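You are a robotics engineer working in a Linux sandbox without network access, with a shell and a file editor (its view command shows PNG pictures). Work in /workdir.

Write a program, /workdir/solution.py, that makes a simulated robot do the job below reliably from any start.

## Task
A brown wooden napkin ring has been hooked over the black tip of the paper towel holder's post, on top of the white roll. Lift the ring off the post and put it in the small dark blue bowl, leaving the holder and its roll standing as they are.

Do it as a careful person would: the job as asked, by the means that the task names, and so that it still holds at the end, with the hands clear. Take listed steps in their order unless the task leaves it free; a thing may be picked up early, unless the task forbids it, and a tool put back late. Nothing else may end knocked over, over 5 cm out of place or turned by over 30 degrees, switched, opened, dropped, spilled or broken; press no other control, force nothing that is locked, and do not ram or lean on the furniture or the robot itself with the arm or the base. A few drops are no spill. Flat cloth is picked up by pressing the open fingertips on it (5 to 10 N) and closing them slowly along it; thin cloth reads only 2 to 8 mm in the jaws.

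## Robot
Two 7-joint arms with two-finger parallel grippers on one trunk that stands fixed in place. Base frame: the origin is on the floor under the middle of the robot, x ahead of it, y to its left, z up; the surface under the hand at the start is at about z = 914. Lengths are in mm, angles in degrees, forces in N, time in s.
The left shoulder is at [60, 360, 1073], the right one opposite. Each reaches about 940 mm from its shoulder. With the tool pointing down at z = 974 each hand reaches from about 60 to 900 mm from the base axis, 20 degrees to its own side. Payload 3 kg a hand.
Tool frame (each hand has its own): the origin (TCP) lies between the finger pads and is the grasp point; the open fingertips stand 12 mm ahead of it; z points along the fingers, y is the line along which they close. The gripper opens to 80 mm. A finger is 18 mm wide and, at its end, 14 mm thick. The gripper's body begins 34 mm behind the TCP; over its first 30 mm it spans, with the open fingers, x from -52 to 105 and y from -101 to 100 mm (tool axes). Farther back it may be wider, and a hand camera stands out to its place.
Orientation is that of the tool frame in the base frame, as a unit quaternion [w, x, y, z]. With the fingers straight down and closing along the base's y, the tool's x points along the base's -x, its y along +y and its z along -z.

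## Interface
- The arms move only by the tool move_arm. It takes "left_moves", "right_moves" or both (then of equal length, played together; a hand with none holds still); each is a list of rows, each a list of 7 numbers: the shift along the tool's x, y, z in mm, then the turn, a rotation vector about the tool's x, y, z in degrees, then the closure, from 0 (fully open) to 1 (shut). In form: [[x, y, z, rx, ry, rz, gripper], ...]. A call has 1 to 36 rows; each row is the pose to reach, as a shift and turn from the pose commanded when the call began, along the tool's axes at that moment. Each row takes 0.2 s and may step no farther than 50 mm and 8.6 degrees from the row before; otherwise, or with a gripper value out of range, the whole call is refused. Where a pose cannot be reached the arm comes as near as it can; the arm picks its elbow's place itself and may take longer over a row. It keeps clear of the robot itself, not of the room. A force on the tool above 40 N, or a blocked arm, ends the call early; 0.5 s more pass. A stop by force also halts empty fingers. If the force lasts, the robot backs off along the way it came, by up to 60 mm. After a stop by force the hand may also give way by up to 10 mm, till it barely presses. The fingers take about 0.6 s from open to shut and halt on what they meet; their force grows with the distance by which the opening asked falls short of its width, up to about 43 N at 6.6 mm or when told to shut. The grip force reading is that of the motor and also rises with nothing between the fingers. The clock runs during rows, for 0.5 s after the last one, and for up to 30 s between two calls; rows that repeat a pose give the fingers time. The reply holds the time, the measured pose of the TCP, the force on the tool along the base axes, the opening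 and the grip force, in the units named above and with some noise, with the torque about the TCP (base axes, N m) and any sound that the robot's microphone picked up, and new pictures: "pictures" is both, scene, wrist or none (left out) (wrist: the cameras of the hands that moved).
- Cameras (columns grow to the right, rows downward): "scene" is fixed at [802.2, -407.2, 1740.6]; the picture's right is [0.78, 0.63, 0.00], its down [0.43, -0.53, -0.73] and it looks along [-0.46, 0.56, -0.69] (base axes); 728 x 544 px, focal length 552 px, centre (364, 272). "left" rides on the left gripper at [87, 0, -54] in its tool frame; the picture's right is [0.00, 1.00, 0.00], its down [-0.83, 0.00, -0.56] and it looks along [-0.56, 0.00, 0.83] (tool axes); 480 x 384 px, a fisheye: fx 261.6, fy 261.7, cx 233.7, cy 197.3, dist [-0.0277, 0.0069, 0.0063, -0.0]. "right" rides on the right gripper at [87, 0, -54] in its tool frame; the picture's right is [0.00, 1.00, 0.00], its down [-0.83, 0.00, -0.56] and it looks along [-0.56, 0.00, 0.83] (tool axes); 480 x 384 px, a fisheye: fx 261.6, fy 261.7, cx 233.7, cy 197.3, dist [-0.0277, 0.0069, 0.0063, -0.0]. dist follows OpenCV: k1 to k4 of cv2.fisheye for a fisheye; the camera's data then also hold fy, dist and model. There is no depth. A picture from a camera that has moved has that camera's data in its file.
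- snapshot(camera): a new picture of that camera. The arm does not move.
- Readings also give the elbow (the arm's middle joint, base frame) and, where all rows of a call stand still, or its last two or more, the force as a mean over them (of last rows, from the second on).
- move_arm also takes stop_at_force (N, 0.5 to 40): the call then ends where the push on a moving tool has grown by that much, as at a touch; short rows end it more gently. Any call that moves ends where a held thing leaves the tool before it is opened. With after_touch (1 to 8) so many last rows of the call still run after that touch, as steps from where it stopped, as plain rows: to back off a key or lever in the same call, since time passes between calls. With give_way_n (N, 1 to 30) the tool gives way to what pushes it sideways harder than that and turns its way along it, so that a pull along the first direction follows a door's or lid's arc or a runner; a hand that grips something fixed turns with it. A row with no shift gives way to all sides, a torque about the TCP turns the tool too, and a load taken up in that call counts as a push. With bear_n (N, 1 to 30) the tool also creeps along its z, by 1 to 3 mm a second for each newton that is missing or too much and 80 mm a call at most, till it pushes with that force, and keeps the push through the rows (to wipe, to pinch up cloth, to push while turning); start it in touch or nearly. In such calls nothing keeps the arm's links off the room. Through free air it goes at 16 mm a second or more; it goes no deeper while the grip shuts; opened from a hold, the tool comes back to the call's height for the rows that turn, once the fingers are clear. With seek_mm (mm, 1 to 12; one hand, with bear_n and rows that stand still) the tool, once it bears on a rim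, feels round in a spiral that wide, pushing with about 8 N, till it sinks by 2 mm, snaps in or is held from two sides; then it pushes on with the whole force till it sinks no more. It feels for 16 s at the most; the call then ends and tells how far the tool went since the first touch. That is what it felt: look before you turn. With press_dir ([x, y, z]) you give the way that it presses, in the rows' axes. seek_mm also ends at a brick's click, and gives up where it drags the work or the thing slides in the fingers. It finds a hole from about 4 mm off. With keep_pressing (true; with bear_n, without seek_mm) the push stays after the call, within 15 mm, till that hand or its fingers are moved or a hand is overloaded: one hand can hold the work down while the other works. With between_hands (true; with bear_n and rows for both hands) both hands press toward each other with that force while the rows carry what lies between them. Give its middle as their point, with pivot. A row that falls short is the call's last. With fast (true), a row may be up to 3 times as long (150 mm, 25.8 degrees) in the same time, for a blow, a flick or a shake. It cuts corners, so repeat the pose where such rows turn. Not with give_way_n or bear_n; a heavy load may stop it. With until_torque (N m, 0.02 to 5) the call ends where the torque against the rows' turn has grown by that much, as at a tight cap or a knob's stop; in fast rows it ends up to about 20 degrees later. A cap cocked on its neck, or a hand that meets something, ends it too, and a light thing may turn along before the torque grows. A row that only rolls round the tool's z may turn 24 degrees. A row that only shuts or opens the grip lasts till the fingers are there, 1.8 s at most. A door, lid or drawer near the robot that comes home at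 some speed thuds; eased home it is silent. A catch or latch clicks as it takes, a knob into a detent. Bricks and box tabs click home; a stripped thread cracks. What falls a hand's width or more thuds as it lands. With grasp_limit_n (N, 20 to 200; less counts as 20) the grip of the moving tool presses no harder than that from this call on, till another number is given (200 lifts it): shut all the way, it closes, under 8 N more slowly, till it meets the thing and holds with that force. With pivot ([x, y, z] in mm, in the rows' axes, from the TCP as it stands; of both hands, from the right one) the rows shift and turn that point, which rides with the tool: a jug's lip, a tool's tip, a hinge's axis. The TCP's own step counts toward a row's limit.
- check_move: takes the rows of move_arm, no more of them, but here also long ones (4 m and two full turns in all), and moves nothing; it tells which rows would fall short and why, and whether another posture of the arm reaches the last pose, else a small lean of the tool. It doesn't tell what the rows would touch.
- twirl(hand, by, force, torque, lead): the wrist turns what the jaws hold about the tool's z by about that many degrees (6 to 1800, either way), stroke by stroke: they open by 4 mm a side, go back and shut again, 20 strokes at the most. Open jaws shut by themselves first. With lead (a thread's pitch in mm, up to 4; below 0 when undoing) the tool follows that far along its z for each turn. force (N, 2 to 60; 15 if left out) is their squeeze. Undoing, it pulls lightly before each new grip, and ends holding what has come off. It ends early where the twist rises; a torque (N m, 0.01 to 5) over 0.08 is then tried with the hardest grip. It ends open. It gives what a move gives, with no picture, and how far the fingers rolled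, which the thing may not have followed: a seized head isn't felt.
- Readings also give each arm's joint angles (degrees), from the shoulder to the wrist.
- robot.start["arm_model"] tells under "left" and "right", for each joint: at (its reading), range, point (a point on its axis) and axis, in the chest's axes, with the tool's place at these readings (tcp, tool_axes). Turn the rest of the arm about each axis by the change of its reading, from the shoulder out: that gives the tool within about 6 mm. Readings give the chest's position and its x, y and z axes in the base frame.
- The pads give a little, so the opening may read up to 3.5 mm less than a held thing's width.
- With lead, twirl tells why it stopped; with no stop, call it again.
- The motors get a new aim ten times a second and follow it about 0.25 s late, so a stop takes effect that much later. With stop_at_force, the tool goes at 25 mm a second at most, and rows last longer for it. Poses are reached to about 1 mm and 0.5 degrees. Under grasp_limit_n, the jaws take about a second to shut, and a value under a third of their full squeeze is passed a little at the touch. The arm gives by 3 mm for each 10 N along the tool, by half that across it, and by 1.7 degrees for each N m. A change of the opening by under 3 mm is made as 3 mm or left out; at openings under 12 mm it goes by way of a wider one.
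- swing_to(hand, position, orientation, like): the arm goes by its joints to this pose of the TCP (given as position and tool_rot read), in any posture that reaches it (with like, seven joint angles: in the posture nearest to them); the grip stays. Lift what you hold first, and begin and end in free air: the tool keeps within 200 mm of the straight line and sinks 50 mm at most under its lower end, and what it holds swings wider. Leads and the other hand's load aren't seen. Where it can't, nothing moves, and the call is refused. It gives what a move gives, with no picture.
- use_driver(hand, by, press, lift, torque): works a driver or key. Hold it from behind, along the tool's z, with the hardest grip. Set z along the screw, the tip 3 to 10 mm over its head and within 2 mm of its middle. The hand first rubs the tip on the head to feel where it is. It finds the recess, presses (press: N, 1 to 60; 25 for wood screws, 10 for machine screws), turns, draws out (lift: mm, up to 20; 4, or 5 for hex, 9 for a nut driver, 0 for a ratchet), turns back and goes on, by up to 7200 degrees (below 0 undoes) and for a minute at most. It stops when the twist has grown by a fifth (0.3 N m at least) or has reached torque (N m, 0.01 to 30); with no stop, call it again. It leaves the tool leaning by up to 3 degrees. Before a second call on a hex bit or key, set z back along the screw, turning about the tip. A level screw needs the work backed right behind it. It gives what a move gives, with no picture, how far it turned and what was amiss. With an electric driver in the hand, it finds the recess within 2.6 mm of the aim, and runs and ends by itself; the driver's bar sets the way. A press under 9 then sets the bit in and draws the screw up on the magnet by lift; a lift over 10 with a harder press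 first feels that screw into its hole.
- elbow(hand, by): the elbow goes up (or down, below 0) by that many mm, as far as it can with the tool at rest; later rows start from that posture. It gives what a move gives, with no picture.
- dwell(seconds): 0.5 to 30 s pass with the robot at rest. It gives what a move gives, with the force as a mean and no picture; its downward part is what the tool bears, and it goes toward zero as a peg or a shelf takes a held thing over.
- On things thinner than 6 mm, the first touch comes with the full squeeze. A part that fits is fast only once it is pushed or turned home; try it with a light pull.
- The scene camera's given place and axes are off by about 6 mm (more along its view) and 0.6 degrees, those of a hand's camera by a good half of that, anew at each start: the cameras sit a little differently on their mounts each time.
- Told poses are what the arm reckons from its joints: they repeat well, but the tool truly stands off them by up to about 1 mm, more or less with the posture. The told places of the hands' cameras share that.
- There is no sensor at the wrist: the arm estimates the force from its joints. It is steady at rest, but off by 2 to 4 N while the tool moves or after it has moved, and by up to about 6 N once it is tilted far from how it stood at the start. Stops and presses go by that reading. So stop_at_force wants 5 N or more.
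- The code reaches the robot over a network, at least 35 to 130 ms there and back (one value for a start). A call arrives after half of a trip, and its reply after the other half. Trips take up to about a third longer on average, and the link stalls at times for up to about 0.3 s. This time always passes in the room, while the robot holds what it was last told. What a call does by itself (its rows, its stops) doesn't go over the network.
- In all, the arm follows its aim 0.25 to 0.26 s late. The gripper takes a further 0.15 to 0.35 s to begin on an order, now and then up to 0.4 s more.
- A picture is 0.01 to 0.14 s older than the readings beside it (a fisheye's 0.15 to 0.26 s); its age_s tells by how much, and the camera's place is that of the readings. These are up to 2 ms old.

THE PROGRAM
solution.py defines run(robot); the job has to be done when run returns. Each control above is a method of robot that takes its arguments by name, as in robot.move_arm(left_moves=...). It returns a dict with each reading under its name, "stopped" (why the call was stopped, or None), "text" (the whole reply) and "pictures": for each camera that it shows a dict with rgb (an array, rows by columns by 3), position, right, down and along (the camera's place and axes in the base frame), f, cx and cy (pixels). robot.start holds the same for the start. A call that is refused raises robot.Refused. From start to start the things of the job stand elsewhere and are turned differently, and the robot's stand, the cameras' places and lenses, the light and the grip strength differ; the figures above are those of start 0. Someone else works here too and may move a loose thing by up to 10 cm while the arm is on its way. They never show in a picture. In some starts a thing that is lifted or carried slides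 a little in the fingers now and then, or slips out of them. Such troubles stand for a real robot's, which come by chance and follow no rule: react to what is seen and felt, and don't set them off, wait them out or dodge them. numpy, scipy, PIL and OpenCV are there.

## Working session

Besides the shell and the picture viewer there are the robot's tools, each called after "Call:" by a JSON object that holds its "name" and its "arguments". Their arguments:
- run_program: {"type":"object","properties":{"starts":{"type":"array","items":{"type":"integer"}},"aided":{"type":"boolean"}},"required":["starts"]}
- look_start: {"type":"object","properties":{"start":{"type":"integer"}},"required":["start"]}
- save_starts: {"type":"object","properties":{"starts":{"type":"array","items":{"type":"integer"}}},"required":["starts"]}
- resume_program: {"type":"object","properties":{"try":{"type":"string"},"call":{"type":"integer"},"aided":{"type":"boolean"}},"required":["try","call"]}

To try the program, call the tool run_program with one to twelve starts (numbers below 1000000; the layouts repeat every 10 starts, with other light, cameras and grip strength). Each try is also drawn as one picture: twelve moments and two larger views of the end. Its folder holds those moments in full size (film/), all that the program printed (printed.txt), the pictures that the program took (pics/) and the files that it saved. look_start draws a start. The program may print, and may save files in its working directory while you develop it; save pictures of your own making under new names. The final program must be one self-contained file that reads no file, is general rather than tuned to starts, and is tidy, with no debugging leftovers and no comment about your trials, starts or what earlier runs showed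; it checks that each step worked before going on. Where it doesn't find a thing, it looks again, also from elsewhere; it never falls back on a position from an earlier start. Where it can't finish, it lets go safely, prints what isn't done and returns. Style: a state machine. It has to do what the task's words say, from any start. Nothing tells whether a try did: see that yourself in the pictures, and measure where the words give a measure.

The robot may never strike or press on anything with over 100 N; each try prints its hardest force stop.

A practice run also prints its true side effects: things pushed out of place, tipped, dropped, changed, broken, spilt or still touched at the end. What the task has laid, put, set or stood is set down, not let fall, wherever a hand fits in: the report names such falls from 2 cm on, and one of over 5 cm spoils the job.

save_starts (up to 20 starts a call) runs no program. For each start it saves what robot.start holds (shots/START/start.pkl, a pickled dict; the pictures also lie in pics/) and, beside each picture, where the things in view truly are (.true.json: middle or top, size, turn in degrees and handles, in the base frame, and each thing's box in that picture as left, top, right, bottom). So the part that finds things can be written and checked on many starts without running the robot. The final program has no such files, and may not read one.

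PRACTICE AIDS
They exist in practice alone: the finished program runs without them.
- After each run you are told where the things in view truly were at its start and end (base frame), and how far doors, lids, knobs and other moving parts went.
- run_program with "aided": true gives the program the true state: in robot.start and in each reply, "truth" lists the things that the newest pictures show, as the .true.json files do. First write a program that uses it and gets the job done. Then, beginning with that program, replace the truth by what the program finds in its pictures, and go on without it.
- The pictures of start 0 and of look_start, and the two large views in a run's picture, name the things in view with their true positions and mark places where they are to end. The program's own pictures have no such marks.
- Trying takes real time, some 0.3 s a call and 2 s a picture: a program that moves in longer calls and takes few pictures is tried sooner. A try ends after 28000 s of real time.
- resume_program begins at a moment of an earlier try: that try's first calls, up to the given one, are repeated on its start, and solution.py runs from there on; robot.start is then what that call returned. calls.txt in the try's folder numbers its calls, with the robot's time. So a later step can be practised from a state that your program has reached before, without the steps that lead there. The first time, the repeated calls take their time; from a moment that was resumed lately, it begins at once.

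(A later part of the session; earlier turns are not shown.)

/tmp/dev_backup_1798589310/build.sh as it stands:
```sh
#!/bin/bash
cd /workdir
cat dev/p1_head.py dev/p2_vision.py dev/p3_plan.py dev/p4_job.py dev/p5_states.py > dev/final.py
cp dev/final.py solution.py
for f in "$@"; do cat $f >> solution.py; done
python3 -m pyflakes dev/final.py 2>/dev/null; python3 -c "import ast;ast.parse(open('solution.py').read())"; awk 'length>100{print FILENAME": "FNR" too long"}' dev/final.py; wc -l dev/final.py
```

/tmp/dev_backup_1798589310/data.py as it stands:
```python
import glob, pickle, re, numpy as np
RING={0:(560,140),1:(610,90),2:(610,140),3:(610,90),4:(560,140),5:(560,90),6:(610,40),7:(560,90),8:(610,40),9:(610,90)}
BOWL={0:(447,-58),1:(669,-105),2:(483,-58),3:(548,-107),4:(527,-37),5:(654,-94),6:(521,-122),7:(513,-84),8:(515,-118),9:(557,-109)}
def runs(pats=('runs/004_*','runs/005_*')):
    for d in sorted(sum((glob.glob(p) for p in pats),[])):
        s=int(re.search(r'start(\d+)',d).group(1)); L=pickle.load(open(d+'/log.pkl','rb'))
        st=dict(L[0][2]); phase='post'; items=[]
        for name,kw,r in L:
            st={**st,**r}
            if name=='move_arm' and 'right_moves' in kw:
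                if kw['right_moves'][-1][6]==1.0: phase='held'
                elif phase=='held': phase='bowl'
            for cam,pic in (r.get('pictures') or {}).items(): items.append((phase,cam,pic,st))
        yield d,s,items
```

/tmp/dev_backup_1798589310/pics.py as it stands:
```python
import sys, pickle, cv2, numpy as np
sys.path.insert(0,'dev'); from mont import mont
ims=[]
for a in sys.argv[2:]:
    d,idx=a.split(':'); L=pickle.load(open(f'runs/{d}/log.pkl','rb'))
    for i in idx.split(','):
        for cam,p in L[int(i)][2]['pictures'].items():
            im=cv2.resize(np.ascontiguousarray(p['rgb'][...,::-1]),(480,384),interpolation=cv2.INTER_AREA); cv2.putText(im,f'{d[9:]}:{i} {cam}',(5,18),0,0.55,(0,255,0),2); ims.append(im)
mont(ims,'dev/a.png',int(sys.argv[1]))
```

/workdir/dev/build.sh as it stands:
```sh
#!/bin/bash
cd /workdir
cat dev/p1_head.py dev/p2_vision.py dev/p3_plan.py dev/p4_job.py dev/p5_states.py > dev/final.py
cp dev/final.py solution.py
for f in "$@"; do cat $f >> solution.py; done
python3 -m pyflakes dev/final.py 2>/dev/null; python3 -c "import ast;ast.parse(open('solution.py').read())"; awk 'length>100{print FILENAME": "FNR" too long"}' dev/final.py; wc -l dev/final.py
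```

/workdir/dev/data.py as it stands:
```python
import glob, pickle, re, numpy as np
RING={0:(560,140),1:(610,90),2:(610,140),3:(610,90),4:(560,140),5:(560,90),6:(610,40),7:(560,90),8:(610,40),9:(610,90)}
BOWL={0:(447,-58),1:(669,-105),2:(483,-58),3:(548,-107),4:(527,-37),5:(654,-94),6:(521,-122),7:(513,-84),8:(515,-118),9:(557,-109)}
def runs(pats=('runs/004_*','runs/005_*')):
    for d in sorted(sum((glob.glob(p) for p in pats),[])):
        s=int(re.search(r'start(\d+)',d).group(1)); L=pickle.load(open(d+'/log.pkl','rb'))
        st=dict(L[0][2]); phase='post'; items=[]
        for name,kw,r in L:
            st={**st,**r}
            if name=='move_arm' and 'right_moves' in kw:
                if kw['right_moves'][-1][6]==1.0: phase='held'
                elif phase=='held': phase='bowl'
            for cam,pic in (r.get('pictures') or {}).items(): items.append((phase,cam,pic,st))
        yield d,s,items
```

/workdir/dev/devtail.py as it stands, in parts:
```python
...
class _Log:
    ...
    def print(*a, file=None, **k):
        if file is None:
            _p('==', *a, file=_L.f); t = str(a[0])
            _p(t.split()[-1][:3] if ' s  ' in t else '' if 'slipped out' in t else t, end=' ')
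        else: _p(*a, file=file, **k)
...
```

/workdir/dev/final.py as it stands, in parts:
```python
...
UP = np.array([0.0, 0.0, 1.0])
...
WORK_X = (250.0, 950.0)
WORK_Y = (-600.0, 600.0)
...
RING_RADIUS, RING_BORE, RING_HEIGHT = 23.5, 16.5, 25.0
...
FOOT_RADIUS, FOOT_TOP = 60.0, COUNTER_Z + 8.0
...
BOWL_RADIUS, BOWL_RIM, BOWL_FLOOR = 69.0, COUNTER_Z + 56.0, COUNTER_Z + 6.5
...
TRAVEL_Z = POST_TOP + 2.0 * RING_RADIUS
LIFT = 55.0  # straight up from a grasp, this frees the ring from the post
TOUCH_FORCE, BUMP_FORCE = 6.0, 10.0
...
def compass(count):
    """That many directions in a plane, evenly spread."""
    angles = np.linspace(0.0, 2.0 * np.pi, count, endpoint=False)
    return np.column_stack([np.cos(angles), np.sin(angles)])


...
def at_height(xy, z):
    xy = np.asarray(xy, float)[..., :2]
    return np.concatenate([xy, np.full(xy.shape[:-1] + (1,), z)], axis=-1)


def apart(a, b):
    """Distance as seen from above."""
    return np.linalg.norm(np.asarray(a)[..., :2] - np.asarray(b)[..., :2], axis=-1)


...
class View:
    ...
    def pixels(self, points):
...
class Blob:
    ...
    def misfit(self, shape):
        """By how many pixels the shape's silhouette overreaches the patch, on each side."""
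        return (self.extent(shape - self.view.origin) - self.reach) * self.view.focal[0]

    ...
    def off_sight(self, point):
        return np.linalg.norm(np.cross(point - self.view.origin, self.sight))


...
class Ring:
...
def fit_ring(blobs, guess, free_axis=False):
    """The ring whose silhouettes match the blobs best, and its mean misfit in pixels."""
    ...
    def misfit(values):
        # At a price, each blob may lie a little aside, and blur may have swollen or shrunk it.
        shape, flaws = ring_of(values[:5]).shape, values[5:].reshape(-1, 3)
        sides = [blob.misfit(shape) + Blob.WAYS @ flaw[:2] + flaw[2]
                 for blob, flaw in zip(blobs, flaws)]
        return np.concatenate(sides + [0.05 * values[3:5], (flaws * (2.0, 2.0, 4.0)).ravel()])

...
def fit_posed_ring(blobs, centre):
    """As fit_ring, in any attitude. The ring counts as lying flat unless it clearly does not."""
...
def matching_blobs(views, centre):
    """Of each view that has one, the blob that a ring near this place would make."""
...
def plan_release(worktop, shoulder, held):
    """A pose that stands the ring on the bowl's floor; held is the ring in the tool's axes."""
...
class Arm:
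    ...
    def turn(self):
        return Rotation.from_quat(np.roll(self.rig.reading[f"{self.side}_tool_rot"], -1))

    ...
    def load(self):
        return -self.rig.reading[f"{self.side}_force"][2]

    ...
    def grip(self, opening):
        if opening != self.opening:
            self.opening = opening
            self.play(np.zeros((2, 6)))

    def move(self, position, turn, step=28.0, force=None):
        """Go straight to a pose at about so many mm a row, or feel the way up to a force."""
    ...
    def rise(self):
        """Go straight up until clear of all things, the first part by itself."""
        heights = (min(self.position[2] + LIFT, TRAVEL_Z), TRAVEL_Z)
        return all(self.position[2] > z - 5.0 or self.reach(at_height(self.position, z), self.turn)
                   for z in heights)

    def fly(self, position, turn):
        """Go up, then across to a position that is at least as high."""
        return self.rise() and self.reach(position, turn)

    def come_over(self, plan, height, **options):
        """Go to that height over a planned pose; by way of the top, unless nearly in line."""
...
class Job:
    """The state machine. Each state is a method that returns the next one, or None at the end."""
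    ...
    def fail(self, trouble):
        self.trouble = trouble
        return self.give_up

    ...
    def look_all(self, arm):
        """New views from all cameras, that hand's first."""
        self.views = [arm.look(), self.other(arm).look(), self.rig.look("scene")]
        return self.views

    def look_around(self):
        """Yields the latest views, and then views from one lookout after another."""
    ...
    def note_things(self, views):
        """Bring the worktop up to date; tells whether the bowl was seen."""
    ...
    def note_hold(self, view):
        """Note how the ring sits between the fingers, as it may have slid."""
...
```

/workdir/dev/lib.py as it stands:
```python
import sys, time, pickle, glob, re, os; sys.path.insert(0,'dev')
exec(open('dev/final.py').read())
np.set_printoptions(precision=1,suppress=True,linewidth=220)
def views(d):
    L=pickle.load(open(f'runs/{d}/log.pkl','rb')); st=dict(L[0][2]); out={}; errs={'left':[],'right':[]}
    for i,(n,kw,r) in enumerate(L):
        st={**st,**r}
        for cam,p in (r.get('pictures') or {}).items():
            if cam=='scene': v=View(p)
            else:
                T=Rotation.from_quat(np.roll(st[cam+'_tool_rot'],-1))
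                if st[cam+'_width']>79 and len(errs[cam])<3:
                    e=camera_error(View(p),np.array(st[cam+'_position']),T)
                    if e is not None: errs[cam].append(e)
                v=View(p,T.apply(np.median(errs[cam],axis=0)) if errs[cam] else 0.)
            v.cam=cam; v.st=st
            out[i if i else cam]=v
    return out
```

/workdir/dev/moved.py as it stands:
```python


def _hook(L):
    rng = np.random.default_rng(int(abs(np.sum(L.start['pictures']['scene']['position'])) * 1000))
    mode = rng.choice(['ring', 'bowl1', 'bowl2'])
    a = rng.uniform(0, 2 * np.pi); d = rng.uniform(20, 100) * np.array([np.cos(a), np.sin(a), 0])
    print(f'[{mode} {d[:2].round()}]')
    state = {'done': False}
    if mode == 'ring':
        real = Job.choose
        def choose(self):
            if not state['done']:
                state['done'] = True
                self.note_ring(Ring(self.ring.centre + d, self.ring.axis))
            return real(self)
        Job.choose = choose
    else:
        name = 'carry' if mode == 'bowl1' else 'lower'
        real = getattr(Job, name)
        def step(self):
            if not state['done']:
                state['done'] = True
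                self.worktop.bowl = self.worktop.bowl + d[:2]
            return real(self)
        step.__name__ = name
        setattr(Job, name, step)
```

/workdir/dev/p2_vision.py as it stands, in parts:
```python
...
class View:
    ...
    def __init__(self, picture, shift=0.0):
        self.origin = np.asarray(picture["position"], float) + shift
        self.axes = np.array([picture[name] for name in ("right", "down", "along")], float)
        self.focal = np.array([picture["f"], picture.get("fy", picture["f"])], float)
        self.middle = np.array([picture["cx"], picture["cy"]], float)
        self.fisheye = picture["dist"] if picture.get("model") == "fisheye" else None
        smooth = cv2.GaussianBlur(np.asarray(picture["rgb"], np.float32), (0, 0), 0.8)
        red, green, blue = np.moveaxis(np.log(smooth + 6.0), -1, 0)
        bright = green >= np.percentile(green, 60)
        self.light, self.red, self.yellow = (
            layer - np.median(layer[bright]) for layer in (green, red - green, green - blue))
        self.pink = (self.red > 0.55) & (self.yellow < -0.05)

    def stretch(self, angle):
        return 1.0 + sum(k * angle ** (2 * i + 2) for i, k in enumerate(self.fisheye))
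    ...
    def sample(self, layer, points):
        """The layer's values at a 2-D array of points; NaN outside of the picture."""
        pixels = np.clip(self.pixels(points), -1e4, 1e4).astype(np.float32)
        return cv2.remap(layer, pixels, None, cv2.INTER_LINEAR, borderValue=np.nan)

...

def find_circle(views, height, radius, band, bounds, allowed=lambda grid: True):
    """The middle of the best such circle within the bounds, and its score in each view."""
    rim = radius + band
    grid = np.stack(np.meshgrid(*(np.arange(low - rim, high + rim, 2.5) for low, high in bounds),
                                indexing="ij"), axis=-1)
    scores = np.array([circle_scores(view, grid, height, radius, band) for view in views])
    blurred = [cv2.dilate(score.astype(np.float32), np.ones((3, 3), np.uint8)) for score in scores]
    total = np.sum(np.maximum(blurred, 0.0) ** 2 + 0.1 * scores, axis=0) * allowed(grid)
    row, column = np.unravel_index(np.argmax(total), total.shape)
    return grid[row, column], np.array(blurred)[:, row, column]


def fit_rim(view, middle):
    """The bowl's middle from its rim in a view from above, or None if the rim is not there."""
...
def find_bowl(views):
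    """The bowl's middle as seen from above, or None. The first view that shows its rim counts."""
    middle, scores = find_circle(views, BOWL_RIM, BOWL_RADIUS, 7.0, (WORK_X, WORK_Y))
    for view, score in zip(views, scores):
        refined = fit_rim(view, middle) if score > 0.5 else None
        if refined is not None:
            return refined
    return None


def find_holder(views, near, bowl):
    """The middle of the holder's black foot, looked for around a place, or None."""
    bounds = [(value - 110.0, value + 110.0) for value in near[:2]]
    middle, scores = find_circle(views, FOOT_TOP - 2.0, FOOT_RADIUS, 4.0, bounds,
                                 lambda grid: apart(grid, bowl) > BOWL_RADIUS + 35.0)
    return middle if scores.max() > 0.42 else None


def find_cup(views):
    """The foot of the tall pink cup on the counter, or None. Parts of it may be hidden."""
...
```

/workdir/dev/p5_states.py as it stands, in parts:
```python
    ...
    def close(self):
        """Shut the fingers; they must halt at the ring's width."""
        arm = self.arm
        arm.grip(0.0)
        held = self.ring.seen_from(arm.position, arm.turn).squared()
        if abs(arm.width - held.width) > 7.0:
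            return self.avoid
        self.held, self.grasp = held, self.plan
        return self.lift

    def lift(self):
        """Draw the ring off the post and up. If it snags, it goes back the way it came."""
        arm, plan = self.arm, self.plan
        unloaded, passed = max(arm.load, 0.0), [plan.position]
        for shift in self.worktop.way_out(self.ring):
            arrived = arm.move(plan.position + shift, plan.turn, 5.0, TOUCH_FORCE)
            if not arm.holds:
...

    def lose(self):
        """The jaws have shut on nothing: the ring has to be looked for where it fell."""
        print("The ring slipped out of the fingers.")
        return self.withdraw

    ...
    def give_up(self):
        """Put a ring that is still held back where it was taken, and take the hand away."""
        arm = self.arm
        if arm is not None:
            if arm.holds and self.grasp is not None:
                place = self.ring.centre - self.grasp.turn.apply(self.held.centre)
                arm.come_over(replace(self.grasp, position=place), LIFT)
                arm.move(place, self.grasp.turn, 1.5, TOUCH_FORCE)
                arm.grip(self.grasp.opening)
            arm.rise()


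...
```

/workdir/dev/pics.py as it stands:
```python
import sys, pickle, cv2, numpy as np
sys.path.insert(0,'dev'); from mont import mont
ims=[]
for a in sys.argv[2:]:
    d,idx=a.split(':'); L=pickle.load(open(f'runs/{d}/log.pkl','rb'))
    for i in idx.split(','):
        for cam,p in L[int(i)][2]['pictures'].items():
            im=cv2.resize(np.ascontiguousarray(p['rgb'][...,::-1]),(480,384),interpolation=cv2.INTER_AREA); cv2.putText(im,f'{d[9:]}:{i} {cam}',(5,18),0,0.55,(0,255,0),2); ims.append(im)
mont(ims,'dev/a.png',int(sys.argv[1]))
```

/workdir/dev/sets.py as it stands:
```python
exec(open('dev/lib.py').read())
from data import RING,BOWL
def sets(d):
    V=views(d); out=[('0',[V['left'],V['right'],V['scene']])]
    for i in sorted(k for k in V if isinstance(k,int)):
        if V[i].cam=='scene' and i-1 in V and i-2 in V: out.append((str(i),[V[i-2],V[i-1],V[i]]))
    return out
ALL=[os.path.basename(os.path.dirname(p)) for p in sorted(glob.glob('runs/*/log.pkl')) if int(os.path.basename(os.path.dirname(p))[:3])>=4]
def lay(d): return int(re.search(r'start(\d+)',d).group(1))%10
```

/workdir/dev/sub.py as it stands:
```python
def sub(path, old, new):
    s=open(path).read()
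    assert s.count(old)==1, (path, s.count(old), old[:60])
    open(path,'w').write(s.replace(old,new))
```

```bash
cd /workdir; python3 - <<'E'
exec(open('dev/sub.py').read())
p='dev/p2_vision.py'
sub(p,'''        self.pink = (self.red > 0.55) & (self.yellow < -0.05)
''','''        self.pink = (self.red > 0.55) & (self.yellow < -0.05)
        self.blue = np.float32((self.red < 0.25) & (self.yellow < 0.5 * self.red - 0.08))
''')
sub(p,'''def find_circle(views, height, radius, band, bounds, allowed=lambda grid: True):
    """The middle of the best such circle within the bounds, and its score in each view."""
''','''def find_circles(views, height, radius, band, bounds):
    """Yields the middles of the best such circles within the bounds, with each view's score."""
''')
sub(p,'''    blurred = [cv2.dilate(score.astype(np.float32), np.ones((3, 3), np.uint8)) for score in scores]
    total = np.sum(np.maximum(blurred, 0.0) ** 2 + 0.1 * scores, axis=0) * allowed(grid)
    row, column = np.unravel_index(np.argmax(total), total.shape)
    return grid[row, column], np.array(blurred)[:, row, column]
''','''    blurred = np.array([cv2.dilate(np.float32(score), np.ones((3, 3))) for score in scores])
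    total = np.sum(np.maximum(blurred, 0.0) ** 2 + 0.1 * scores, axis=0)
    for _ in range(5):
        row, column = np.unravel_index(np.argmax(total), total.shape)
        yield grid[row, column], blurred[:, row, column]
        total[apart(grid, grid[row, column]) < radius] = -np.inf
''')
sub(p,'''    """The bowl's middle as seen from above, or None. The first view that shows its rim counts."""
    middle, scores = find_circle(views, BOWL_RIM, BOWL_RADIUS, 7.0, (WORK_X, WORK_Y))
    for view, score in zip(views, scores):
        refined = fit_rim(view, middle) if score > 0.5 else None
        if refined is not None:
            return refined
    return None
''','''    """The middle of the clearest rim with a blue inside, or None. Its first view places it."""
    inside = compass(40)[:, None] * np.linspace(0.5, 0.9, 4)[:, None] * BOWL_RADIUS
    found = []
    for rough, scores in find_circles(views, BOWL_RIM, BOWL_RADIUS, 7.0, (WORK_X, WORK_Y)):
        for view, score in zip(views, scores):
            middle = fit_rim(view, rough) if score > 0.5 else None
            if middle is None:
                continue
            blue = np.nanmean(view.sample(view.blue, at_height(middle + inside, BOWL_RIM)))
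            if blue > 0.15:
                found.append((blue * scores.sum(), middle))
                break
    return max(found, key=lambda entry: entry[0])[1] if found else None
''')
sub(p,'''    middle, scores = find_circle(views, FOOT_TOP - 2.0, FOOT_RADIUS, 4.0, bounds,
                                 lambda grid: apart(grid, bowl) > BOWL_RADIUS + 35.0)
    return middle if scores.max() > 0.42 else None
''','''    for middle, scores in find_circles(views, FOOT_TOP - 2.0, FOOT_RADIUS, 4.0, bounds):
        if apart(middle, bowl) > BOWL_RADIUS + 35.0:
            return middle if scores.max() > 0.42 else None
    return None
''')
E
dev/build.sh; cat > dev/t24.py <<'E'
exec(open('dev/sets.py').read())
from multiprocessing import Pool
CUP={0:(668,-90),1:(868,-140),2:(735,-90),3:(738,-140),4:(704,-90),5:(789,-140),6:(808,-190),7:(734,-140),8:(680,-148),9:(806,-140)}
def e(a,b): return None if a is None else round(float(apart(a,b)),1)
def one(d):
    out=[];l=lay(d)
    for k,vs in sets(d):
        t=time.time(); b=find_bowl(vs); t=time.time()-t
        out.append((d,k,e(b,BOWL[l]),e(find_holder(vs,np.array(RING[l],float),np.array(BOWL[l],float)),RING[l]),e(find_cup(vs),CUP[l]),t))
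    return out
if __name__=='__main__':
    R=sum(Pool(2).map(one,ALL),[]); pickle.dump(R,open('dev/audit.pkl','wb'))
    print(len(R),'time',np.mean([r[-1] for r in R]))
    for i,n,lim in ((2,'bowl',20),(3,'holder',20),(4,'cup',25)):
        print(n,'none',sum(r[i] is None for r in R),np.percentile([r[i] for r in R if r[i] is not None],[50,90,99,100]))
        print('  none:',[(r[0][:3]+r[0][9:],r[1]) for r in R if r[i] is None][:40])
        print('  off:',[(r[0][:3]+'_'+r[0][9:],r[1],r[i]) for r in R if r[i] is not None and r[i]>lim])
E
time OMP_NUM_THREADS=1 python3 dev/t24.py 2>&1 | tail -30
```

```text
1034 dev/final.py
362 time 0.12360098678104127
bowl none 1 [ 2.8  7.2 17.6 20.5]
  none: [('00529', '14')]
  off: [('005_26', '5', 20.5)]
holder none 0 [  3.8   7.2  49.3 122.1]
  none: []
  off: [('006_101', '38', 82.5), ('006_101', '53', 85.8), ('006_102', '37', 121.3), ('006_102', '52', 122.1), ('011_12', '13', 28.0)]
cup none 0 [ 6.2 13.2 17.  22.5]
  none: []
  off: []
real	0m51.047s
user	1m33.079s
sys	0m1.619s
```

```bash
cd /workdir; grep -h "holder middle" runs/006_start101/*.txt runs/006_start102/*.txt 2>/dev/null | head -3; ls runs/006_start101; grep find_holder runs/006_start101/trace.txt runs/006_start102/trace.txt; python3 - <<'E'
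exec(open('dev/sub.py').read())
p='dev/p5_states.py'
sub(p,'''        arm = self.arm
        self.plan = plan_release(self.worktop, arm.shoulder, self.held)
        if self.plan is None:
            return self.fail("the hand does not fit into the bowl where it stands")
        arm.fly(at_height(self.plan.position, TRAVEL_Z), self.plan.turn)
        self.look_all(arm)
        for views in self.look_around():
            if not arm.holds:
                return self.lose
            if self.note_things(views):
                self.note_hold(views[0])
                return self.lower
        return self.fail("the bowl was not found again")
''','''        arm = self.arm
        plan = plan_release(self.worktop, arm.shoulder, self.held)
        if plan is not None:
            arm.fly(at_height(plan.position, TRAVEL_Z), plan.turn)
        self.look_all(arm)
        for views in self.look_around():
            if not arm.holds:
                return self.lose
            self.note_hold(views[0])
            if self.note_things(views) and plan_release(self.worktop, arm.shoulder, self.held):
                return self.lower
        return self.put_back
''')
sub(p,'''    def lose(self):''','''    def put_back(self):
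        """This hand cannot get the ring into the bowl: set it down where it was taken from."""
        arm, grasp = self.arm, self.grasp
        place = self.ring.centre - grasp.turn.apply(self.held.centre)
        arm.come_over(replace(grasp, position=place), LIFT)
        arm.move(place, grasp.turn, 1.5, TOUCH_FORCE)
        arm.grip(grasp.opening)
        return self.withdraw

    def lose(self):''')
sub(p,'''        """Put a ring that is still held back where it was taken, and take the hand away."""
        arm = self.arm
        if arm is not None:
            if arm.holds and self.grasp is not None:
                place = self.ring.centre - self.grasp.turn.apply(self.held.centre)
                arm.come_over(replace(self.grasp, position=place), LIFT)
                arm.move(place, self.grasp.turn, 1.5, TOUCH_FORCE)
                arm.grip(self.grasp.opening)
            arm.rise()
''','''        """Set down a ring that is still held, and take the hand away."""
        if self.arm is not None:
            if self.arm.holds and self.grasp is not None:
                self.put_back()
            self.arm.rise()
''')
E
dev/build.sh
```

```text
calls.txt
film
film.png
log.pkl
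pics
printed.txt
solution.py
trace.txt
runs/006_start101/trace.txt:      find_holder [613.   87.1]
runs/006_start101/trace.txt:      find_holder [620.5  87.1]
runs/006_start101/trace.txt:      find_holder [643.   12.1]
runs/006_start101/trace.txt:      find_holder [641.5  10.6]
runs/006_start101/trace.txt:      find_holder [641.5  10.6]
runs/006_start102/trace.txt:      find_holder [609.7 138.1]
runs/006_start102/trace.txt:      find_holder [609.7 138.1]
runs/006_start102/trace.txt:      find_holder [544.7  35.6]
runs/006_start102/trace.txt:      find_holder [545.7  36.6]
runs/006_start102/trace.txt:      find_holder [545.7  36.6]
1038 dev/final.py
```

```bash
cd /workdir; python3 - <<'E'
exec(open('dev/sub.py').read())
sub('dev/moved.py',"['ring', 'bowl1', 'bowl2']","['ring', 'bowl2', 'bowl2', 'noplan']")
sub('dev/moved.py',"""    else:
        name =""","""    elif mode == 'noplan':
        real = Job.carry
        def carry(self):
            global plan_release
            keep = plan_release
            if not state['done']:
                state['done'] = True
                plan_release = lambda *a: None
            try: return real(self)
            finally: plan_release = keep
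        Job.carry = carry
    else:
        name =""")
E
dev/build.sh dev/devtail.py dev/moved.py
```

```text
1038 dev/final.py
```

Call:
{"name": "run_program", "arguments": {"starts": [13,39,20,21,22,24,25,26,27,28], "aided": true}}

```text
start 13: the program ran to its end; ended at 44 s after 41 calls; force stops 0; side effects: none; picture: runs/012_start13/film.png
truly, at the start (base frame, mm): napkin ring middle [610.0, 90.0, 1209.0], turned -90.0 degrees; dark blue bowl middle [548.0, -107.0, 942.0], turned 53.0 degrees; paper towel roll middle [610.0, 90.0, 1059.0], turned -90.0 degrees; pink straw cup lid middle [738.0, -140.0, 1135.0], turned -90.0 degrees
truly, at the end (base frame, mm): napkin ring middle [541.0, -113.0, 933.0], turned -96.0 degrees; dark blue bowl middle [548.0, -107.0, 942.0], turned 53.0 degrees; pink straw cup lid middle [738.0, -140.0, 1135.0], turned -90.0 degrees; paper towel roll middle [610.0, 90.0, 1059.0], turned -90.0 degrees; pink straw cup middle [738.0, -140.0, 1009.0], turned -90.0 degrees; paper towel holder middle [610.0, 90.0, 1064.0], turned -90.0 degrees
[bowl2 [-25. -61.]] sur cho app enc clo lif car low car low tou rel wit sur cho giv Not done: no hand can get at both the ring and the bowl.

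start 39: the program ran to its end; ended at 43 s after 41 calls; force stops 0; side effects: none; picture: runs/012_start39/film.png
truly, at the start (base frame, mm): napkin ring middle [610.0, 90.0, 1209.0], turned -90.0 degrees; dark blue bowl middle [557.0, -109.0, 942.0], turned -178.0 degrees; pink straw cup lid middle [806.0, -140.0, 1135.0], turned -90.0 degrees; paper towel roll middle [610.0, 90.0, 1059.0], turned -90.0 degrees
truly, at the end (base frame, mm): napkin ring middle [552.0, -112.0, 933.0], turned -99.0 degrees; dark blue bowl middle [557.0, -109.0, 942.0], turned -178.0 degrees; pink straw cup lid middle [806.0, -140.0, 1135.0], turned -90.0 degrees; paper towel roll middle [610.0, 90.0, 1059.0], turned -90.0 degrees; pink straw cup middle [806.0, -140.0, 1009.0], turned -90.0 degrees; paper towel holder middle [610.0, 90.0, 1064.0], turned -90.0 degrees
[bowl2 [20. -6.]] sur cho app enc clo lif car low car low tou rel wit sur fin Done: the ring lies in the bowl.

start 20: the program ran to its end; ended at 38 s after 38 calls; force stops 0; side effects: none; picture: runs/012_start20/film.png
truly, at the start (base frame, mm): napkin ring middle [560.0, 140.0, 1209.0], turned -90.0 degrees; dark blue bowl middle [447.0, -58.0, 942.0], turned -53.0 degrees; pink straw cup lid middle [668.0, -90.0, 1135.0], turned -90.0 degrees; paper towel roll middle [560.0, 140.0, 1059.0], turned -90.0 degrees
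truly, at the end (base frame, mm): napkin ring middle [441.0, -61.0, 933.0], turned -103.0 degrees; dark blue bowl middle [447.0, -58.0, 942.0], turned -53.0 degrees; pink straw cup lid middle [668.0, -90.0, 1135.0], turned -90.0 degrees; paper towel roll middle [560.0, 140.0, 1059.0], turned -90.0 degrees; pink straw cup middle [668.0, -90.0, 1009.0], turned -90.0 degrees; paper towel holder middle [560.0, 140.0, 1064.0], turned -90.0 degrees
[ring [-13. -33.]] sur cho app wit sur cho app enc clo lif car low tou rel wit sur fin Done: the ring lies in the bowl.

start 21: the program ran to its end; ended at 39 s after 39 calls; force stops 0; side effects: none; picture: runs/012_start21/film.png
truly, at the start (base frame, mm): napkin ring middle [610.0, 90.0, 1209.0], turned -90.0 degrees; dark blue bowl middle [669.0, -105.0, 942.0], turned -24.0 degrees
truly, at the end (base frame, mm): napkin ring middle [663.0, -107.0, 933.0], turned -100.0 degrees; dark blue bowl middle [669.0, -105.0, 942.0], turned -24.0 degrees; pink straw cup lid middle [868.0, -140.0, 1135.0], turned -90.0 degrees; paper towel roll middle [610.0, 90.0, 1059.0], turned -90.0 degrees; pink straw cup middle [868.0, -140.0, 1009.0], turned -90.0 degrees; bottle of dish soap cap middle [990.0, -120.0, 1149.0], turned -90.0 degrees; paper towel holder middle [610.0, 90.0, 1064.0], turned -90.0 degrees; bottle of dish soap middle [990.0, -120.0, 1028.0], turned -90.0 degrees; steel mixing bowl middle [695.0, -396.0, 976.0], turned -90.0 degrees
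truly, parts that move: kitchen sink hot tap turns from 0 (shut) to 85 (open) degrees: 0 at the start, 0 to 0 on the way, 0 at the end; cutlery top drawer slides from 0 (shut) to 380 (open) mm: 0 at the start, 0 to 0 on the way, 0 at the end
[ring [ 39. -80.]] sur cho app wit sur cho app enc clo lif car low tou rel wit sur fin Done: the ring lies in the bowl.

start 22: the program ran to its end; ended at 37 s after 38 calls; force stops 0; side effects: none; picture: runs/012_start22/film.png
truly, at the start (base frame, mm): napkin ring middle [610.0, 140.0, 1209.0], turned -90.0 degrees; dark blue bowl middle [483.0, -58.0, 942.0], turned 91.0 degrees; paper towel roll middle [610.0, 140.0, 1059.0], turned -90.0 degrees
truly, at the end (base frame, mm): napkin ring middle [479.0, -59.0, 933.0], turned -100.0 degrees; dark blue bowl middle [483.0, -58.0, 942.0], turned 91.0 degrees; pink straw cup lid middle [735.0, -90.0, 1135.0], turned -90.0 degrees; paper towel roll middle [610.0, 140.0, 1059.0], turned -90.0 degrees; pink straw cup middle [735.0, -90.0, 1009.0], turned -90.0 degrees; paper towel holder middle [610.0, 140.0, 1064.0], turned -90.0 degrees
[ring [-29. -33.]] sur cho app wit sur cho app enc clo lif car low tou rel wit sur fin Done: the ring lies in the bowl.

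start 24: the program ran to its end; ended at 81 s after 72 calls; force stops 0; side effects: none; picture: runs/012_start24/film.png
truly, at the start (base frame, mm): napkin ring middle [560.0, 140.0, 1209.0], turned -90.0 degrees; dark blue bowl middle [527.0, -37.0, 942.0], turned 60.0 degrees; pink straw cup lid middle [704.0, -90.0, 1135.0], turned -90.0 degrees; paper towel roll middle [560.0, 140.0, 1059.0], turned -90.0 degrees; pink straw cup middle [704.0, -90.0, 1009.0], turned -90.0 degrees
truly, at the end (base frame, mm): napkin ring middle [522.0, -39.0, 933.0], turned -100.0 degrees; dark blue bowl middle [527.0, -37.0, 942.0], turned 60.0 degrees; pink straw cup lid middle [704.0, -90.0, 1135.0], turned -90.0 degrees; paper towel roll middle [560.0, 140.0, 1059.0], turned -90.0 degrees; pink straw cup middle [704.0, -90.0, 1009.0], turned -90.0 degrees; paper towel holder middle [560.0, 140.0, 1064.0], turned -90.0 degrees; bottle of dish soap cap middle [940.0, -70.0, 1149.0], turned -90.0 degrees
truly, parts that move: kitchen sink tap spout turns from 0 (shut) to 60 (open) degrees: 0 at the start, 0 to 0 on the way, 0 at the end; cutlery top drawer slides from 0 (shut) to 380 (open) mm: 0 at the start, 0 to 0 on the way, 0 at the end
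[noplan [-62. -39.]] sur cho app enc clo lif car put wit sur cho app enc clo lif car low tou rel wit sur fin Done: the ring lies in the bowl.

start 25: the program ran to its end; ended at 48 s after 41 calls; force stops 0; side effects: none; picture: runs/012_start25/film.png
truly, at the start (base frame, mm): napkin ring middle [560.0, 90.0, 1209.0], turned -90.0 degrees; dark blue bowl middle [654.0, -94.0, 942.0], turned 94.0 degrees
truly, at the end (base frame, mm): napkin ring middle [652.0, -96.0, 933.0], turned -114.0 degrees; dark blue bowl middle [654.0, -94.0, 942.0], turned 94.0 degrees; pink straw cup lid middle [789.0, -140.0, 1135.0], turned -90.0 degrees; paper towel roll middle [560.0, 90.0, 1059.0], turned -90.0 degrees; pink straw cup middle [789.0, -140.0, 1009.0], turned -90.0 degrees; bottle of dish soap cap middle [940.0, -120.0, 1149.0], turned -90.0 degrees; bottle of dish soap middle [940.0, -120.0, 1028.0], turned -90.0 degrees; paper towel holder middle [560.0, 90.0, 1064.0], turned -90.0 degrees; steel mixing bowl middle [645.0, -396.0, 976.0], turned -90.0 degrees
truly, parts that move: kitchen sink hot tap turns from 0 (shut) to 85 (open) degrees: 0 at the start, 0 to 0 on the way, 0 at the end
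[bowl2 [-3. 53.]] sur cho app enc clo lif car low car low tou rel wit sur fin Done: the ring lies in the bowl.

start 26: the program ran to its end; ended at 0 s after 0 calls; force stops 0; side effects: none; picture: runs/012_start26/film.png
truly, at the start (base frame, mm): napkin ring middle [610.0, 40.0, 1209.0], turned -90.0 degrees; dark blue bowl middle [521.0, -122.0, 942.0], turned -101.0 degrees; paper towel roll middle [610.0, 40.0, 1059.0], turned -90.0 degrees
truly, at the end (base frame, mm): napkin ring middle [610.0, 40.0, 1209.0], turned -90.0 degrees; dark blue bowl middle [521.0, -122.0, 942.0], turned -101.0 degrees; paper towel roll middle [610.0, 40.0, 1059.0], turned -90.0 degrees
[noplan [-94.  32.]] sur cho giv Not done: no hand can get at both the ring and the bowl.

start 27: the program ran to its end; ended at 47 s after 41 calls; force stops 0; side effects: none; picture: runs/012_start27/film.png
truly, at the start (base frame, mm): napkin ring middle [560.0, 90.0, 1209.0], turned -90.0 degrees; dark blue bowl middle [513.0, -84.0, 942.0], turned -51.0 degrees; paper towel roll middle [560.0, 90.0, 1059.0], turned -90.0 degrees; pink straw cup lid middle [734.0, -140.0, 1135.0], turned -90.0 degrees
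truly, at the end (base frame, mm): napkin ring middle [510.0, -85.0, 933.0], turned -102.0 degrees; dark blue bowl middle [513.0, -84.0, 942.0], turned -51.0 degrees; pink straw cup lid middle [734.0, -140.0, 1135.0], turned -90.0 degrees; paper towel roll middle [560.0, 90.0, 1059.0], turned -90.0 degrees; pink straw cup middle [734.0, -140.0, 1009.0], turned -90.0 degrees; paper towel holder middle [560.0, 90.0, 1064.0], turned -90.0 degrees
truly, parts that move: cutlery top drawer slides from 0 (shut) to 380 (open) mm: 0 at the start, 0 to 0 on the way, 0 at the end
[bowl2 [-34.  72.]] sur cho app enc clo lif car low car low tou rel wit sur fin Done: the ring lies in the bowl.

start 28: the program ran to its end; ended at 37 s after 38 calls; force stops 0; side effects: none; picture: runs/012_start28/film.png
truly, at the start (base frame, mm): napkin ring middle [610.0, 40.0, 1209.0], turned -90.0 degrees; dark blue bowl middle [515.0, -118.0, 942.0], turned -90.0 degrees; paper towel roll middle [610.0, 40.0, 1059.0], turned -90.0 degrees; pink straw cup lid middle [680.0, -148.0, 1135.0], turned -90.0 degrees
truly, at the end (base frame, mm): napkin ring middle [510.0, -120.0, 933.0], turned -100.0 degrees; dark blue bowl middle [515.0, -118.0, 942.0], turned -90.0 degrees; pink straw cup lid middle [680.0, -148.0, 1135.0], turned -90.0 degrees; paper towel roll middle [610.0, 40.0, 1059.0], turned -90.0 degrees; pink straw cup middle [680.0, -148.0, 1009.0], turned -90.0 degrees; paper towel holder middle [610.0, 40.0, 1064.0], turned -90.0 degrees
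truly, parts that move: cutlery top drawer slides from 0 (shut) to 380 (open) mm: 0 at the start, 0 to 0 on the way, 0 at the end
[ring [ 45. -61.]] sur cho app wit sur cho app enc clo lif car low tou rel wit sur fin Done: the ring lies in the bowl.
```

```bash
cd /workdir; cat runs/012_start26/trace.txt; tail -22 runs/012_start13/trace.txt; cat > dev/t25.py <<'E'
exec(open('dev/sets.py').read())
inside = compass(40)[:, None] * np.linspace(0.5, 0.9, 4)[:, None] * BOWL_RADIUS
np.set_printoptions(precision=2)
for d,i in (('012_start26',0),('012_start13',-1)):
    k,vs=sets(d)[i]; print(d,k,BOWL[lay(d)])
    for rough,scores in find_circles(vs, BOWL_RIM, BOWL_RADIUS, 7.0, (WORK_X, WORK_Y)):
        print(rough,scores,[(m,None if m is None else round(float(np.nanmean(v.sample(v.blue, at_height(m + inside, BOWL_RIM)))),2)) for v in vs for m in [fit_rim(v,rough)]])
E
python3 dev/t25.py; python3 dev/pics.py 3 012_start26:0 012_start13:39,40,41
```

```text
== [noplan [-94.  32.]]
      camera_error [2.3 3.4 2.6]
      camera_error [-1.8  0.   2.2]
==   0.0 s  survey
      find_ring (array([ 620.8,   48.5, 1199.4]), 0)
      fit_rim [ 518.2 -122.7]
      find_bowl [ 518.2 -122.7]
      find_cup [ 813.4 -193.9]
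      note_ring [ 620.8   48.5 1199.4] [  0.   0. 100.]
==   0.0 s  choose
      plan_grasp None
      plan_grasp None
==   0.0 s  give_up
== Not done: no hand can get at both the ring and the bowl.
==  36.9 s  release
35 move_arm ('right', 2, None) 38.2 [546.0, -108.6, 944.6] [0.0, 1.0, 0.7] 56.5 None
==  38.2 s  withdraw
36 move_arm ('right', 2, None) 39.2 [546.4, -108.9, 999.5] [0.6, 1.4, 0.7] 56.5 None
37 move_arm ('right', 11, None) 42.0 [547.8, -108.5, 1288.9] [0.4, 0.3, -0.4] 56.5 None
38 move_arm ('right', 2, None) 43.3 [546.9, -108.7, 1288.7] [0.4, 0.6, -0.6] 79.6 None
39 snapshot right None None None None None
40 snapshot left None None None None None
41 snapshot scene None None None None None
==  43.3 s  survey
      find_ring (array([ 577.8, -155.4,  875. ]), 0)
      fit_rim [ 547.4 -109.3]
      fit_rim None
      find_bowl [ 547.4 -109.3]
      find_cup [ 744.8 -143.4]
      find_holder [606.9  88.7]
      note_ring [ 577.8 -155.4  875. ] [  0.   0. 100.]
==  43.3 s  choose
      plan_grasp None
      plan_grasp None
==  43.3 s  give_up
== Not done: no hand can get at both the ring and the bowl.
012_start26 0 (521, -122)
[ 521.5 -126. ] [0.97 0.98 0.26] [(array([ 518.23, -122.72]), 0.55), (array([ 516.74, -125.1 ]), 0.89), (array([ 541.33, -118.57]), 0.64)]
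[826.5 381.5] [0.28 0.45 0.12] [(None, None), (None, None), (None, None)]
[ 619.  -293.5] [0.48 0.19 0.07] [(None, None), (None, None), (None, None)]
[ 331.5 -246. ] [0.5  0.11 0.06] [(None, None), (None, None), (None, None)]
[779.  206.5] [0.39 0.   0.3 ] [(None, None), (None, None), (None, None)]
012_start13 41 (548, -107)
[ 544.  -108.5] [1.   0.61 0.29] [(array([ 547.38, -109.26]), 0.51), (array([ 543.52, -107.8 ]), 0.25), (array([559.26, -96.02]), 0.53)]
[874.  246.5] [0.35 0.4  0.11] [(None, None), (None, None), (None, None)]
[ 284. -126.] [0.   0.03 0.55] [(None, None), (None, None), (None, None)]
[ 641.5 -218.5] [0.17 0.16 0.46] [(None, None), (None, None), (None, None)]
[869. 434.] [0.13 0.48 0.  ] [(None, None), (None, None), (None, None)]
```

View /workdir/dev/a.png

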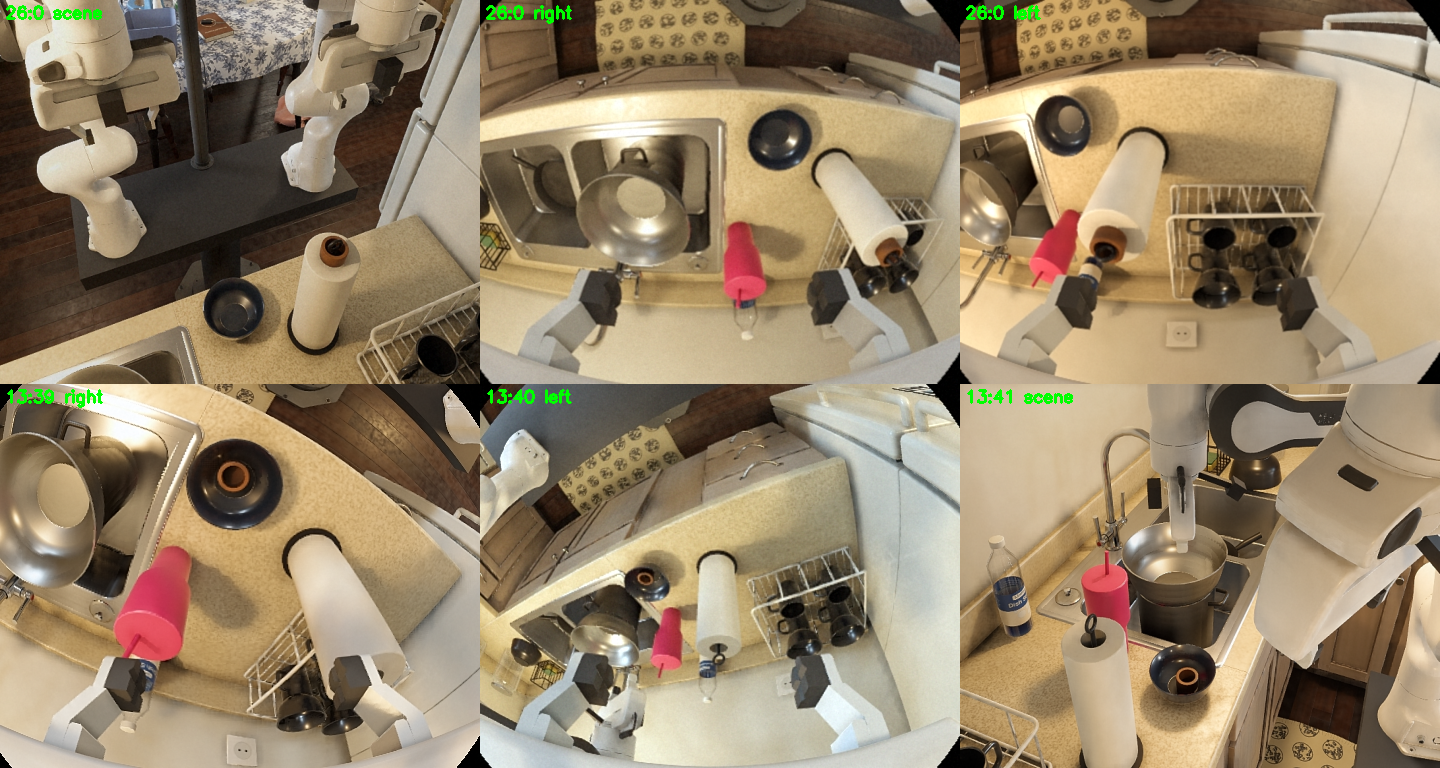

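```bash
cd /workdir; cat > dev/t26.py <<'E'
exec(open('dev/sets.py').read())
np.set_printoptions(precision=1)
tiles=[]
for d,i,true in (('012_start26',0,(610,40,1209.5)),('012_start13',-1,(541,-113,933))):
    k,vs=sets(d)[i]; true=np.array(true,float); R=Ring(true,UP)
    L=pickle.load(open(f'runs/{d}/log.pkl','rb'))
    pics=[L[0][2]['pictures'][c] for c in ('left','right','scene')] if k=='0' else [list(L[j][2]['pictures'].values())[0] for j in range(int(k)-2,int(k)+1)]
    for v,p in zip(vs,pics):
        c=v.pixels(true); print(d,v.cam,v.origin,[(round(float(b.off_sight(true)),1),round(float(b.half_width*(true-v.origin)@b.sight/RING_RADIUS),2),round(float(b.size),1),round(float(np.std(b.misfit(R.shape))),2)) for b in v.brown_blobs if b.off_sight(true)<50])
        brown=(v.red > 0.25) & (v.yellow > 0.16) & (v.red + v.yellow > 0.5)
        im=cv2.getRectSubPix(np.ascontiguousarray(p['rgb'][...,::-1]),(80,80),tuple(map(float,c))); m=cv2.getRectSubPix(brown.astype(np.uint8)*255,(80,80),tuple(map(float,c)))
        tiles.append(np.vstack([cv2.resize(im,(240,240),interpolation=0),cv2.resize(cv2.cvtColor(m,8),(240,240),interpolation=0)]))
    g=matching_blobs(vs,true); print([b.view.cam for b in g],fit_posed_ring(g,true), fit_ring(g,R))
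cv2.imwrite('dev/a.png',np.hstack(tiles))
E
python3 dev/t26.py
```

```text
012_start26 left [ 372.4  152.8 1446.7] [(2.5, 1.03, 17.8, 1.03)]
012_start26 right [ 323.6 -261.  1460. ] [(0.4, 1.04, 13.2, 0.97)]
012_start26 scene [ 934.2 -255.6 1803.5] [(16.1, 1.07, 20.4, 9.33)]
['left', 'right', 'scene'] (Ring(centre=array([ 620.8,   48.5, 1199.4]), axis=array([0., 0., 1.])), np.float64(0.46739694618604055)) (Ring(centre=array([ 620.8,   48.5, 1199.4]), axis=array([0., 0., 1.])), np.float64(0.46739694618604055))
012_start13 right [ 471.2 -149.5 1340.3] [(11.1, 1.48, 22.0, 6.28)]
012_start13 left [ 165.6  281.3 1511.6] [(6.5, 1.1, 8.5, 1.63)]
012_start13 scene [ 244.   560.2 1725.8] [(15.3, 1.07, 17.3, 7.74)]
['left', 'scene'] (Ring(centre=array([ 577.8, -155.4,  875. ]), axis=array([0., 0., 1.])), np.float64(0.5824799813399846)) (Ring(centre=array([ 577.8, -155.4,  875. ]), axis=array([0., 0., 1.])), np.float64(0.5824799813399846))
```

View /workdir/dev/a.png

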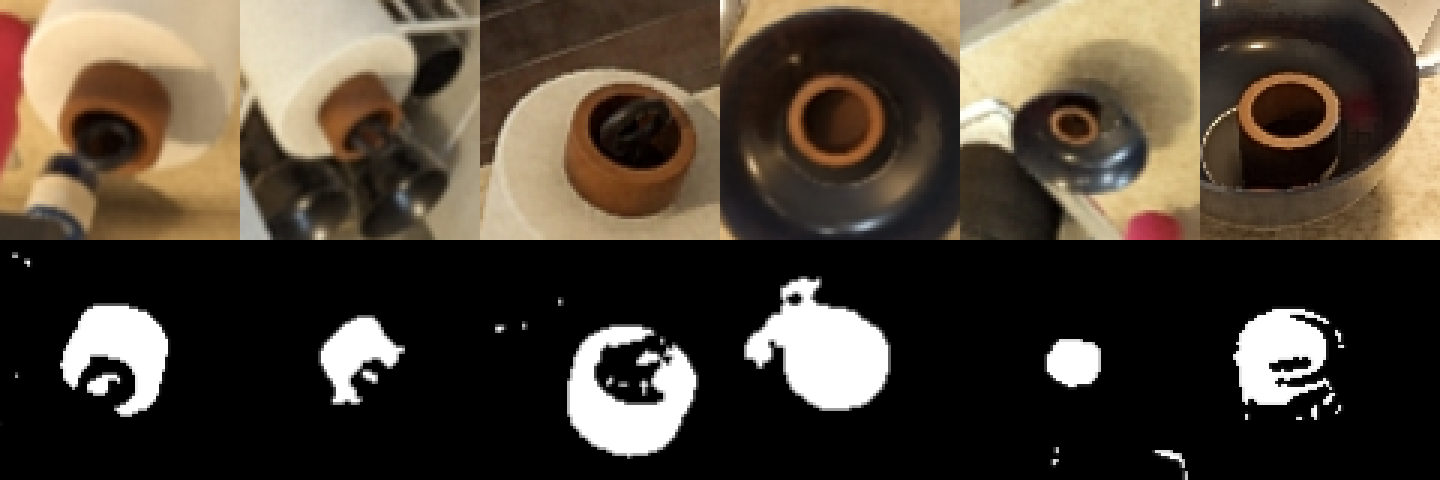

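Call:
{"name": "save_starts", "arguments": {"starts": [200,201,202,203,204,205,206,207,208,209,210,211,212,213,214,215,216,217,218,219]}}

```text
shots/200: start.pkl, pics/000_scene.true.json, pics/000_right.true.json, pics/000_left.true.json
shots/201: start.pkl, pics/000_scene.true.json, pics/000_right.true.json, pics/000_left.true.json
shots/202: start.pkl, pics/000_scene.true.json, pics/000_right.true.json, pics/000_left.true.json
shots/203: start.pkl, pics/000_scene.true.json, pics/000_right.true.json, pics/000_left.true.json
shots/204: start.pkl, pics/000_scene.true.json, pics/000_right.true.json, pics/000_left.true.json
shots/205: start.pkl, pics/000_scene.true.json, pics/000_right.true.json, pics/000_left.true.json
shots/206: start.pkl, pics/000_scene.true.json, pics/000_right.true.json, pics/000_left.true.json
shots/207: start.pkl, pics/000_scene.true.json, pics/000_right.true.json, pics/000_left.true.json
shots/208: start.pkl, pics/000_scene.true.json, pics/000_right.true.json, pics/000_left.true.json
shots/209: start.pkl, pics/000_scene.true.json, pics/000_right.true.json, pics/000_left.true.json
shots/210: start.pkl, pics/000_scene.true.json, pics/000_right.true.json, pics/000_left.true.json
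shots/211: start.pkl, pics/000_scene.true.json, pics/000_right.true.json, pics/000_left.true.json
shots/212: start.pkl, pics/000_scene.true.json, pics/000_right.true.json, pics/000_left.true.json
shots/213: start.pkl, pics/000_scene.true.json, pics/000_right.true.json, pics/000_left.true.json
shots/214: start.pkl, pics/000_scene.true.json, pics/000_right.true.json, pics/000_left.true.json
shots/215: start.pkl, pics/000_scene.true.json, pics/000_right.true.json, pics/000_left.true.json
shots/216: start.pkl, pics/000_scene.true.json, pics/000_right.true.json, pics/000_left.true.json
shots/217: start.pkl, pics/000_scene.true.json, pics/000_right.true.json, pics/000_left.true.json
shots/218: start.pkl, pics/000_scene.true.json, pics/000_right.true.json, pics/000_left.true.json
shots/219: start.pkl, pics/000_scene.true.json, pics/000_right.true.json, pics/000_left.true.json
```

Call:
{"name": "save_starts", "arguments": {"starts": [220,221,222,223,224,225,226,227,228,229,230,231,232,233,234,235,236,237,238,239]}}

```text
shots/220: start.pkl, pics/000_scene.true.json, pics/000_right.true.json, pics/000_left.true.json
shots/221: start.pkl, pics/000_scene.true.json, pics/000_right.true.json, pics/000_left.true.json
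shots/222: start.pkl, pics/000_scene.true.json, pics/000_right.true.json, pics/000_left.true.json
shots/223: start.pkl, pics/000_scene.true.json, pics/000_right.true.json, pics/000_left.true.json
shots/224: start.pkl, pics/000_scene.true.json, pics/000_right.true.json, pics/000_left.true.json
shots/225: start.pkl, pics/000_scene.true.json, pics/000_right.true.json, pics/000_left.true.json
shots/226: start.pkl, pics/000_scene.true.json, pics/000_right.true.json, pics/000_left.true.json
shots/227: start.pkl, pics/000_scene.true.json, pics/000_right.true.json, pics/000_left.true.json
shots/228: start.pkl, pics/000_scene.true.json, pics/000_right.true.json, pics/000_left.true.json
shots/229: start.pkl, pics/000_scene.true.json, pics/000_right.true.json, pics/000_left.true.json
shots/230: start.pkl, pics/000_scene.true.json, pics/000_right.true.json, pics/000_left.true.json
shots/231: start.pkl, pics/000_scene.true.json, pics/000_right.true.json, pics/000_left.true.json
shots/232: start.pkl, pics/000_scene.true.json, pics/000_right.true.json, pics/000_left.true.json
shots/233: start.pkl, pics/000_scene.true.json, pics/000_right.true.json, pics/000_left.true.json
shots/234: start.pkl, pics/000_scene.true.json, pics/000_right.true.json, pics/000_left.true.json
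shots/235: start.pkl, pics/000_scene.true.json, pics/000_right.true.json, pics/000_left.true.json
shots/236: start.pkl, pics/000_scene.true.json, pics/000_right.true.json, pics/000_left.true.json
shots/237: start.pkl, pics/000_scene.true.json, pics/000_right.true.json, pics/000_left.true.json
shots/238: start.pkl, pics/000_scene.true.json, pics/000_right.true.json, pics/000_left.true.json
shots/239: start.pkl, pics/000_scene.true.json, pics/000_right.true.json, pics/000_left.true.json
```

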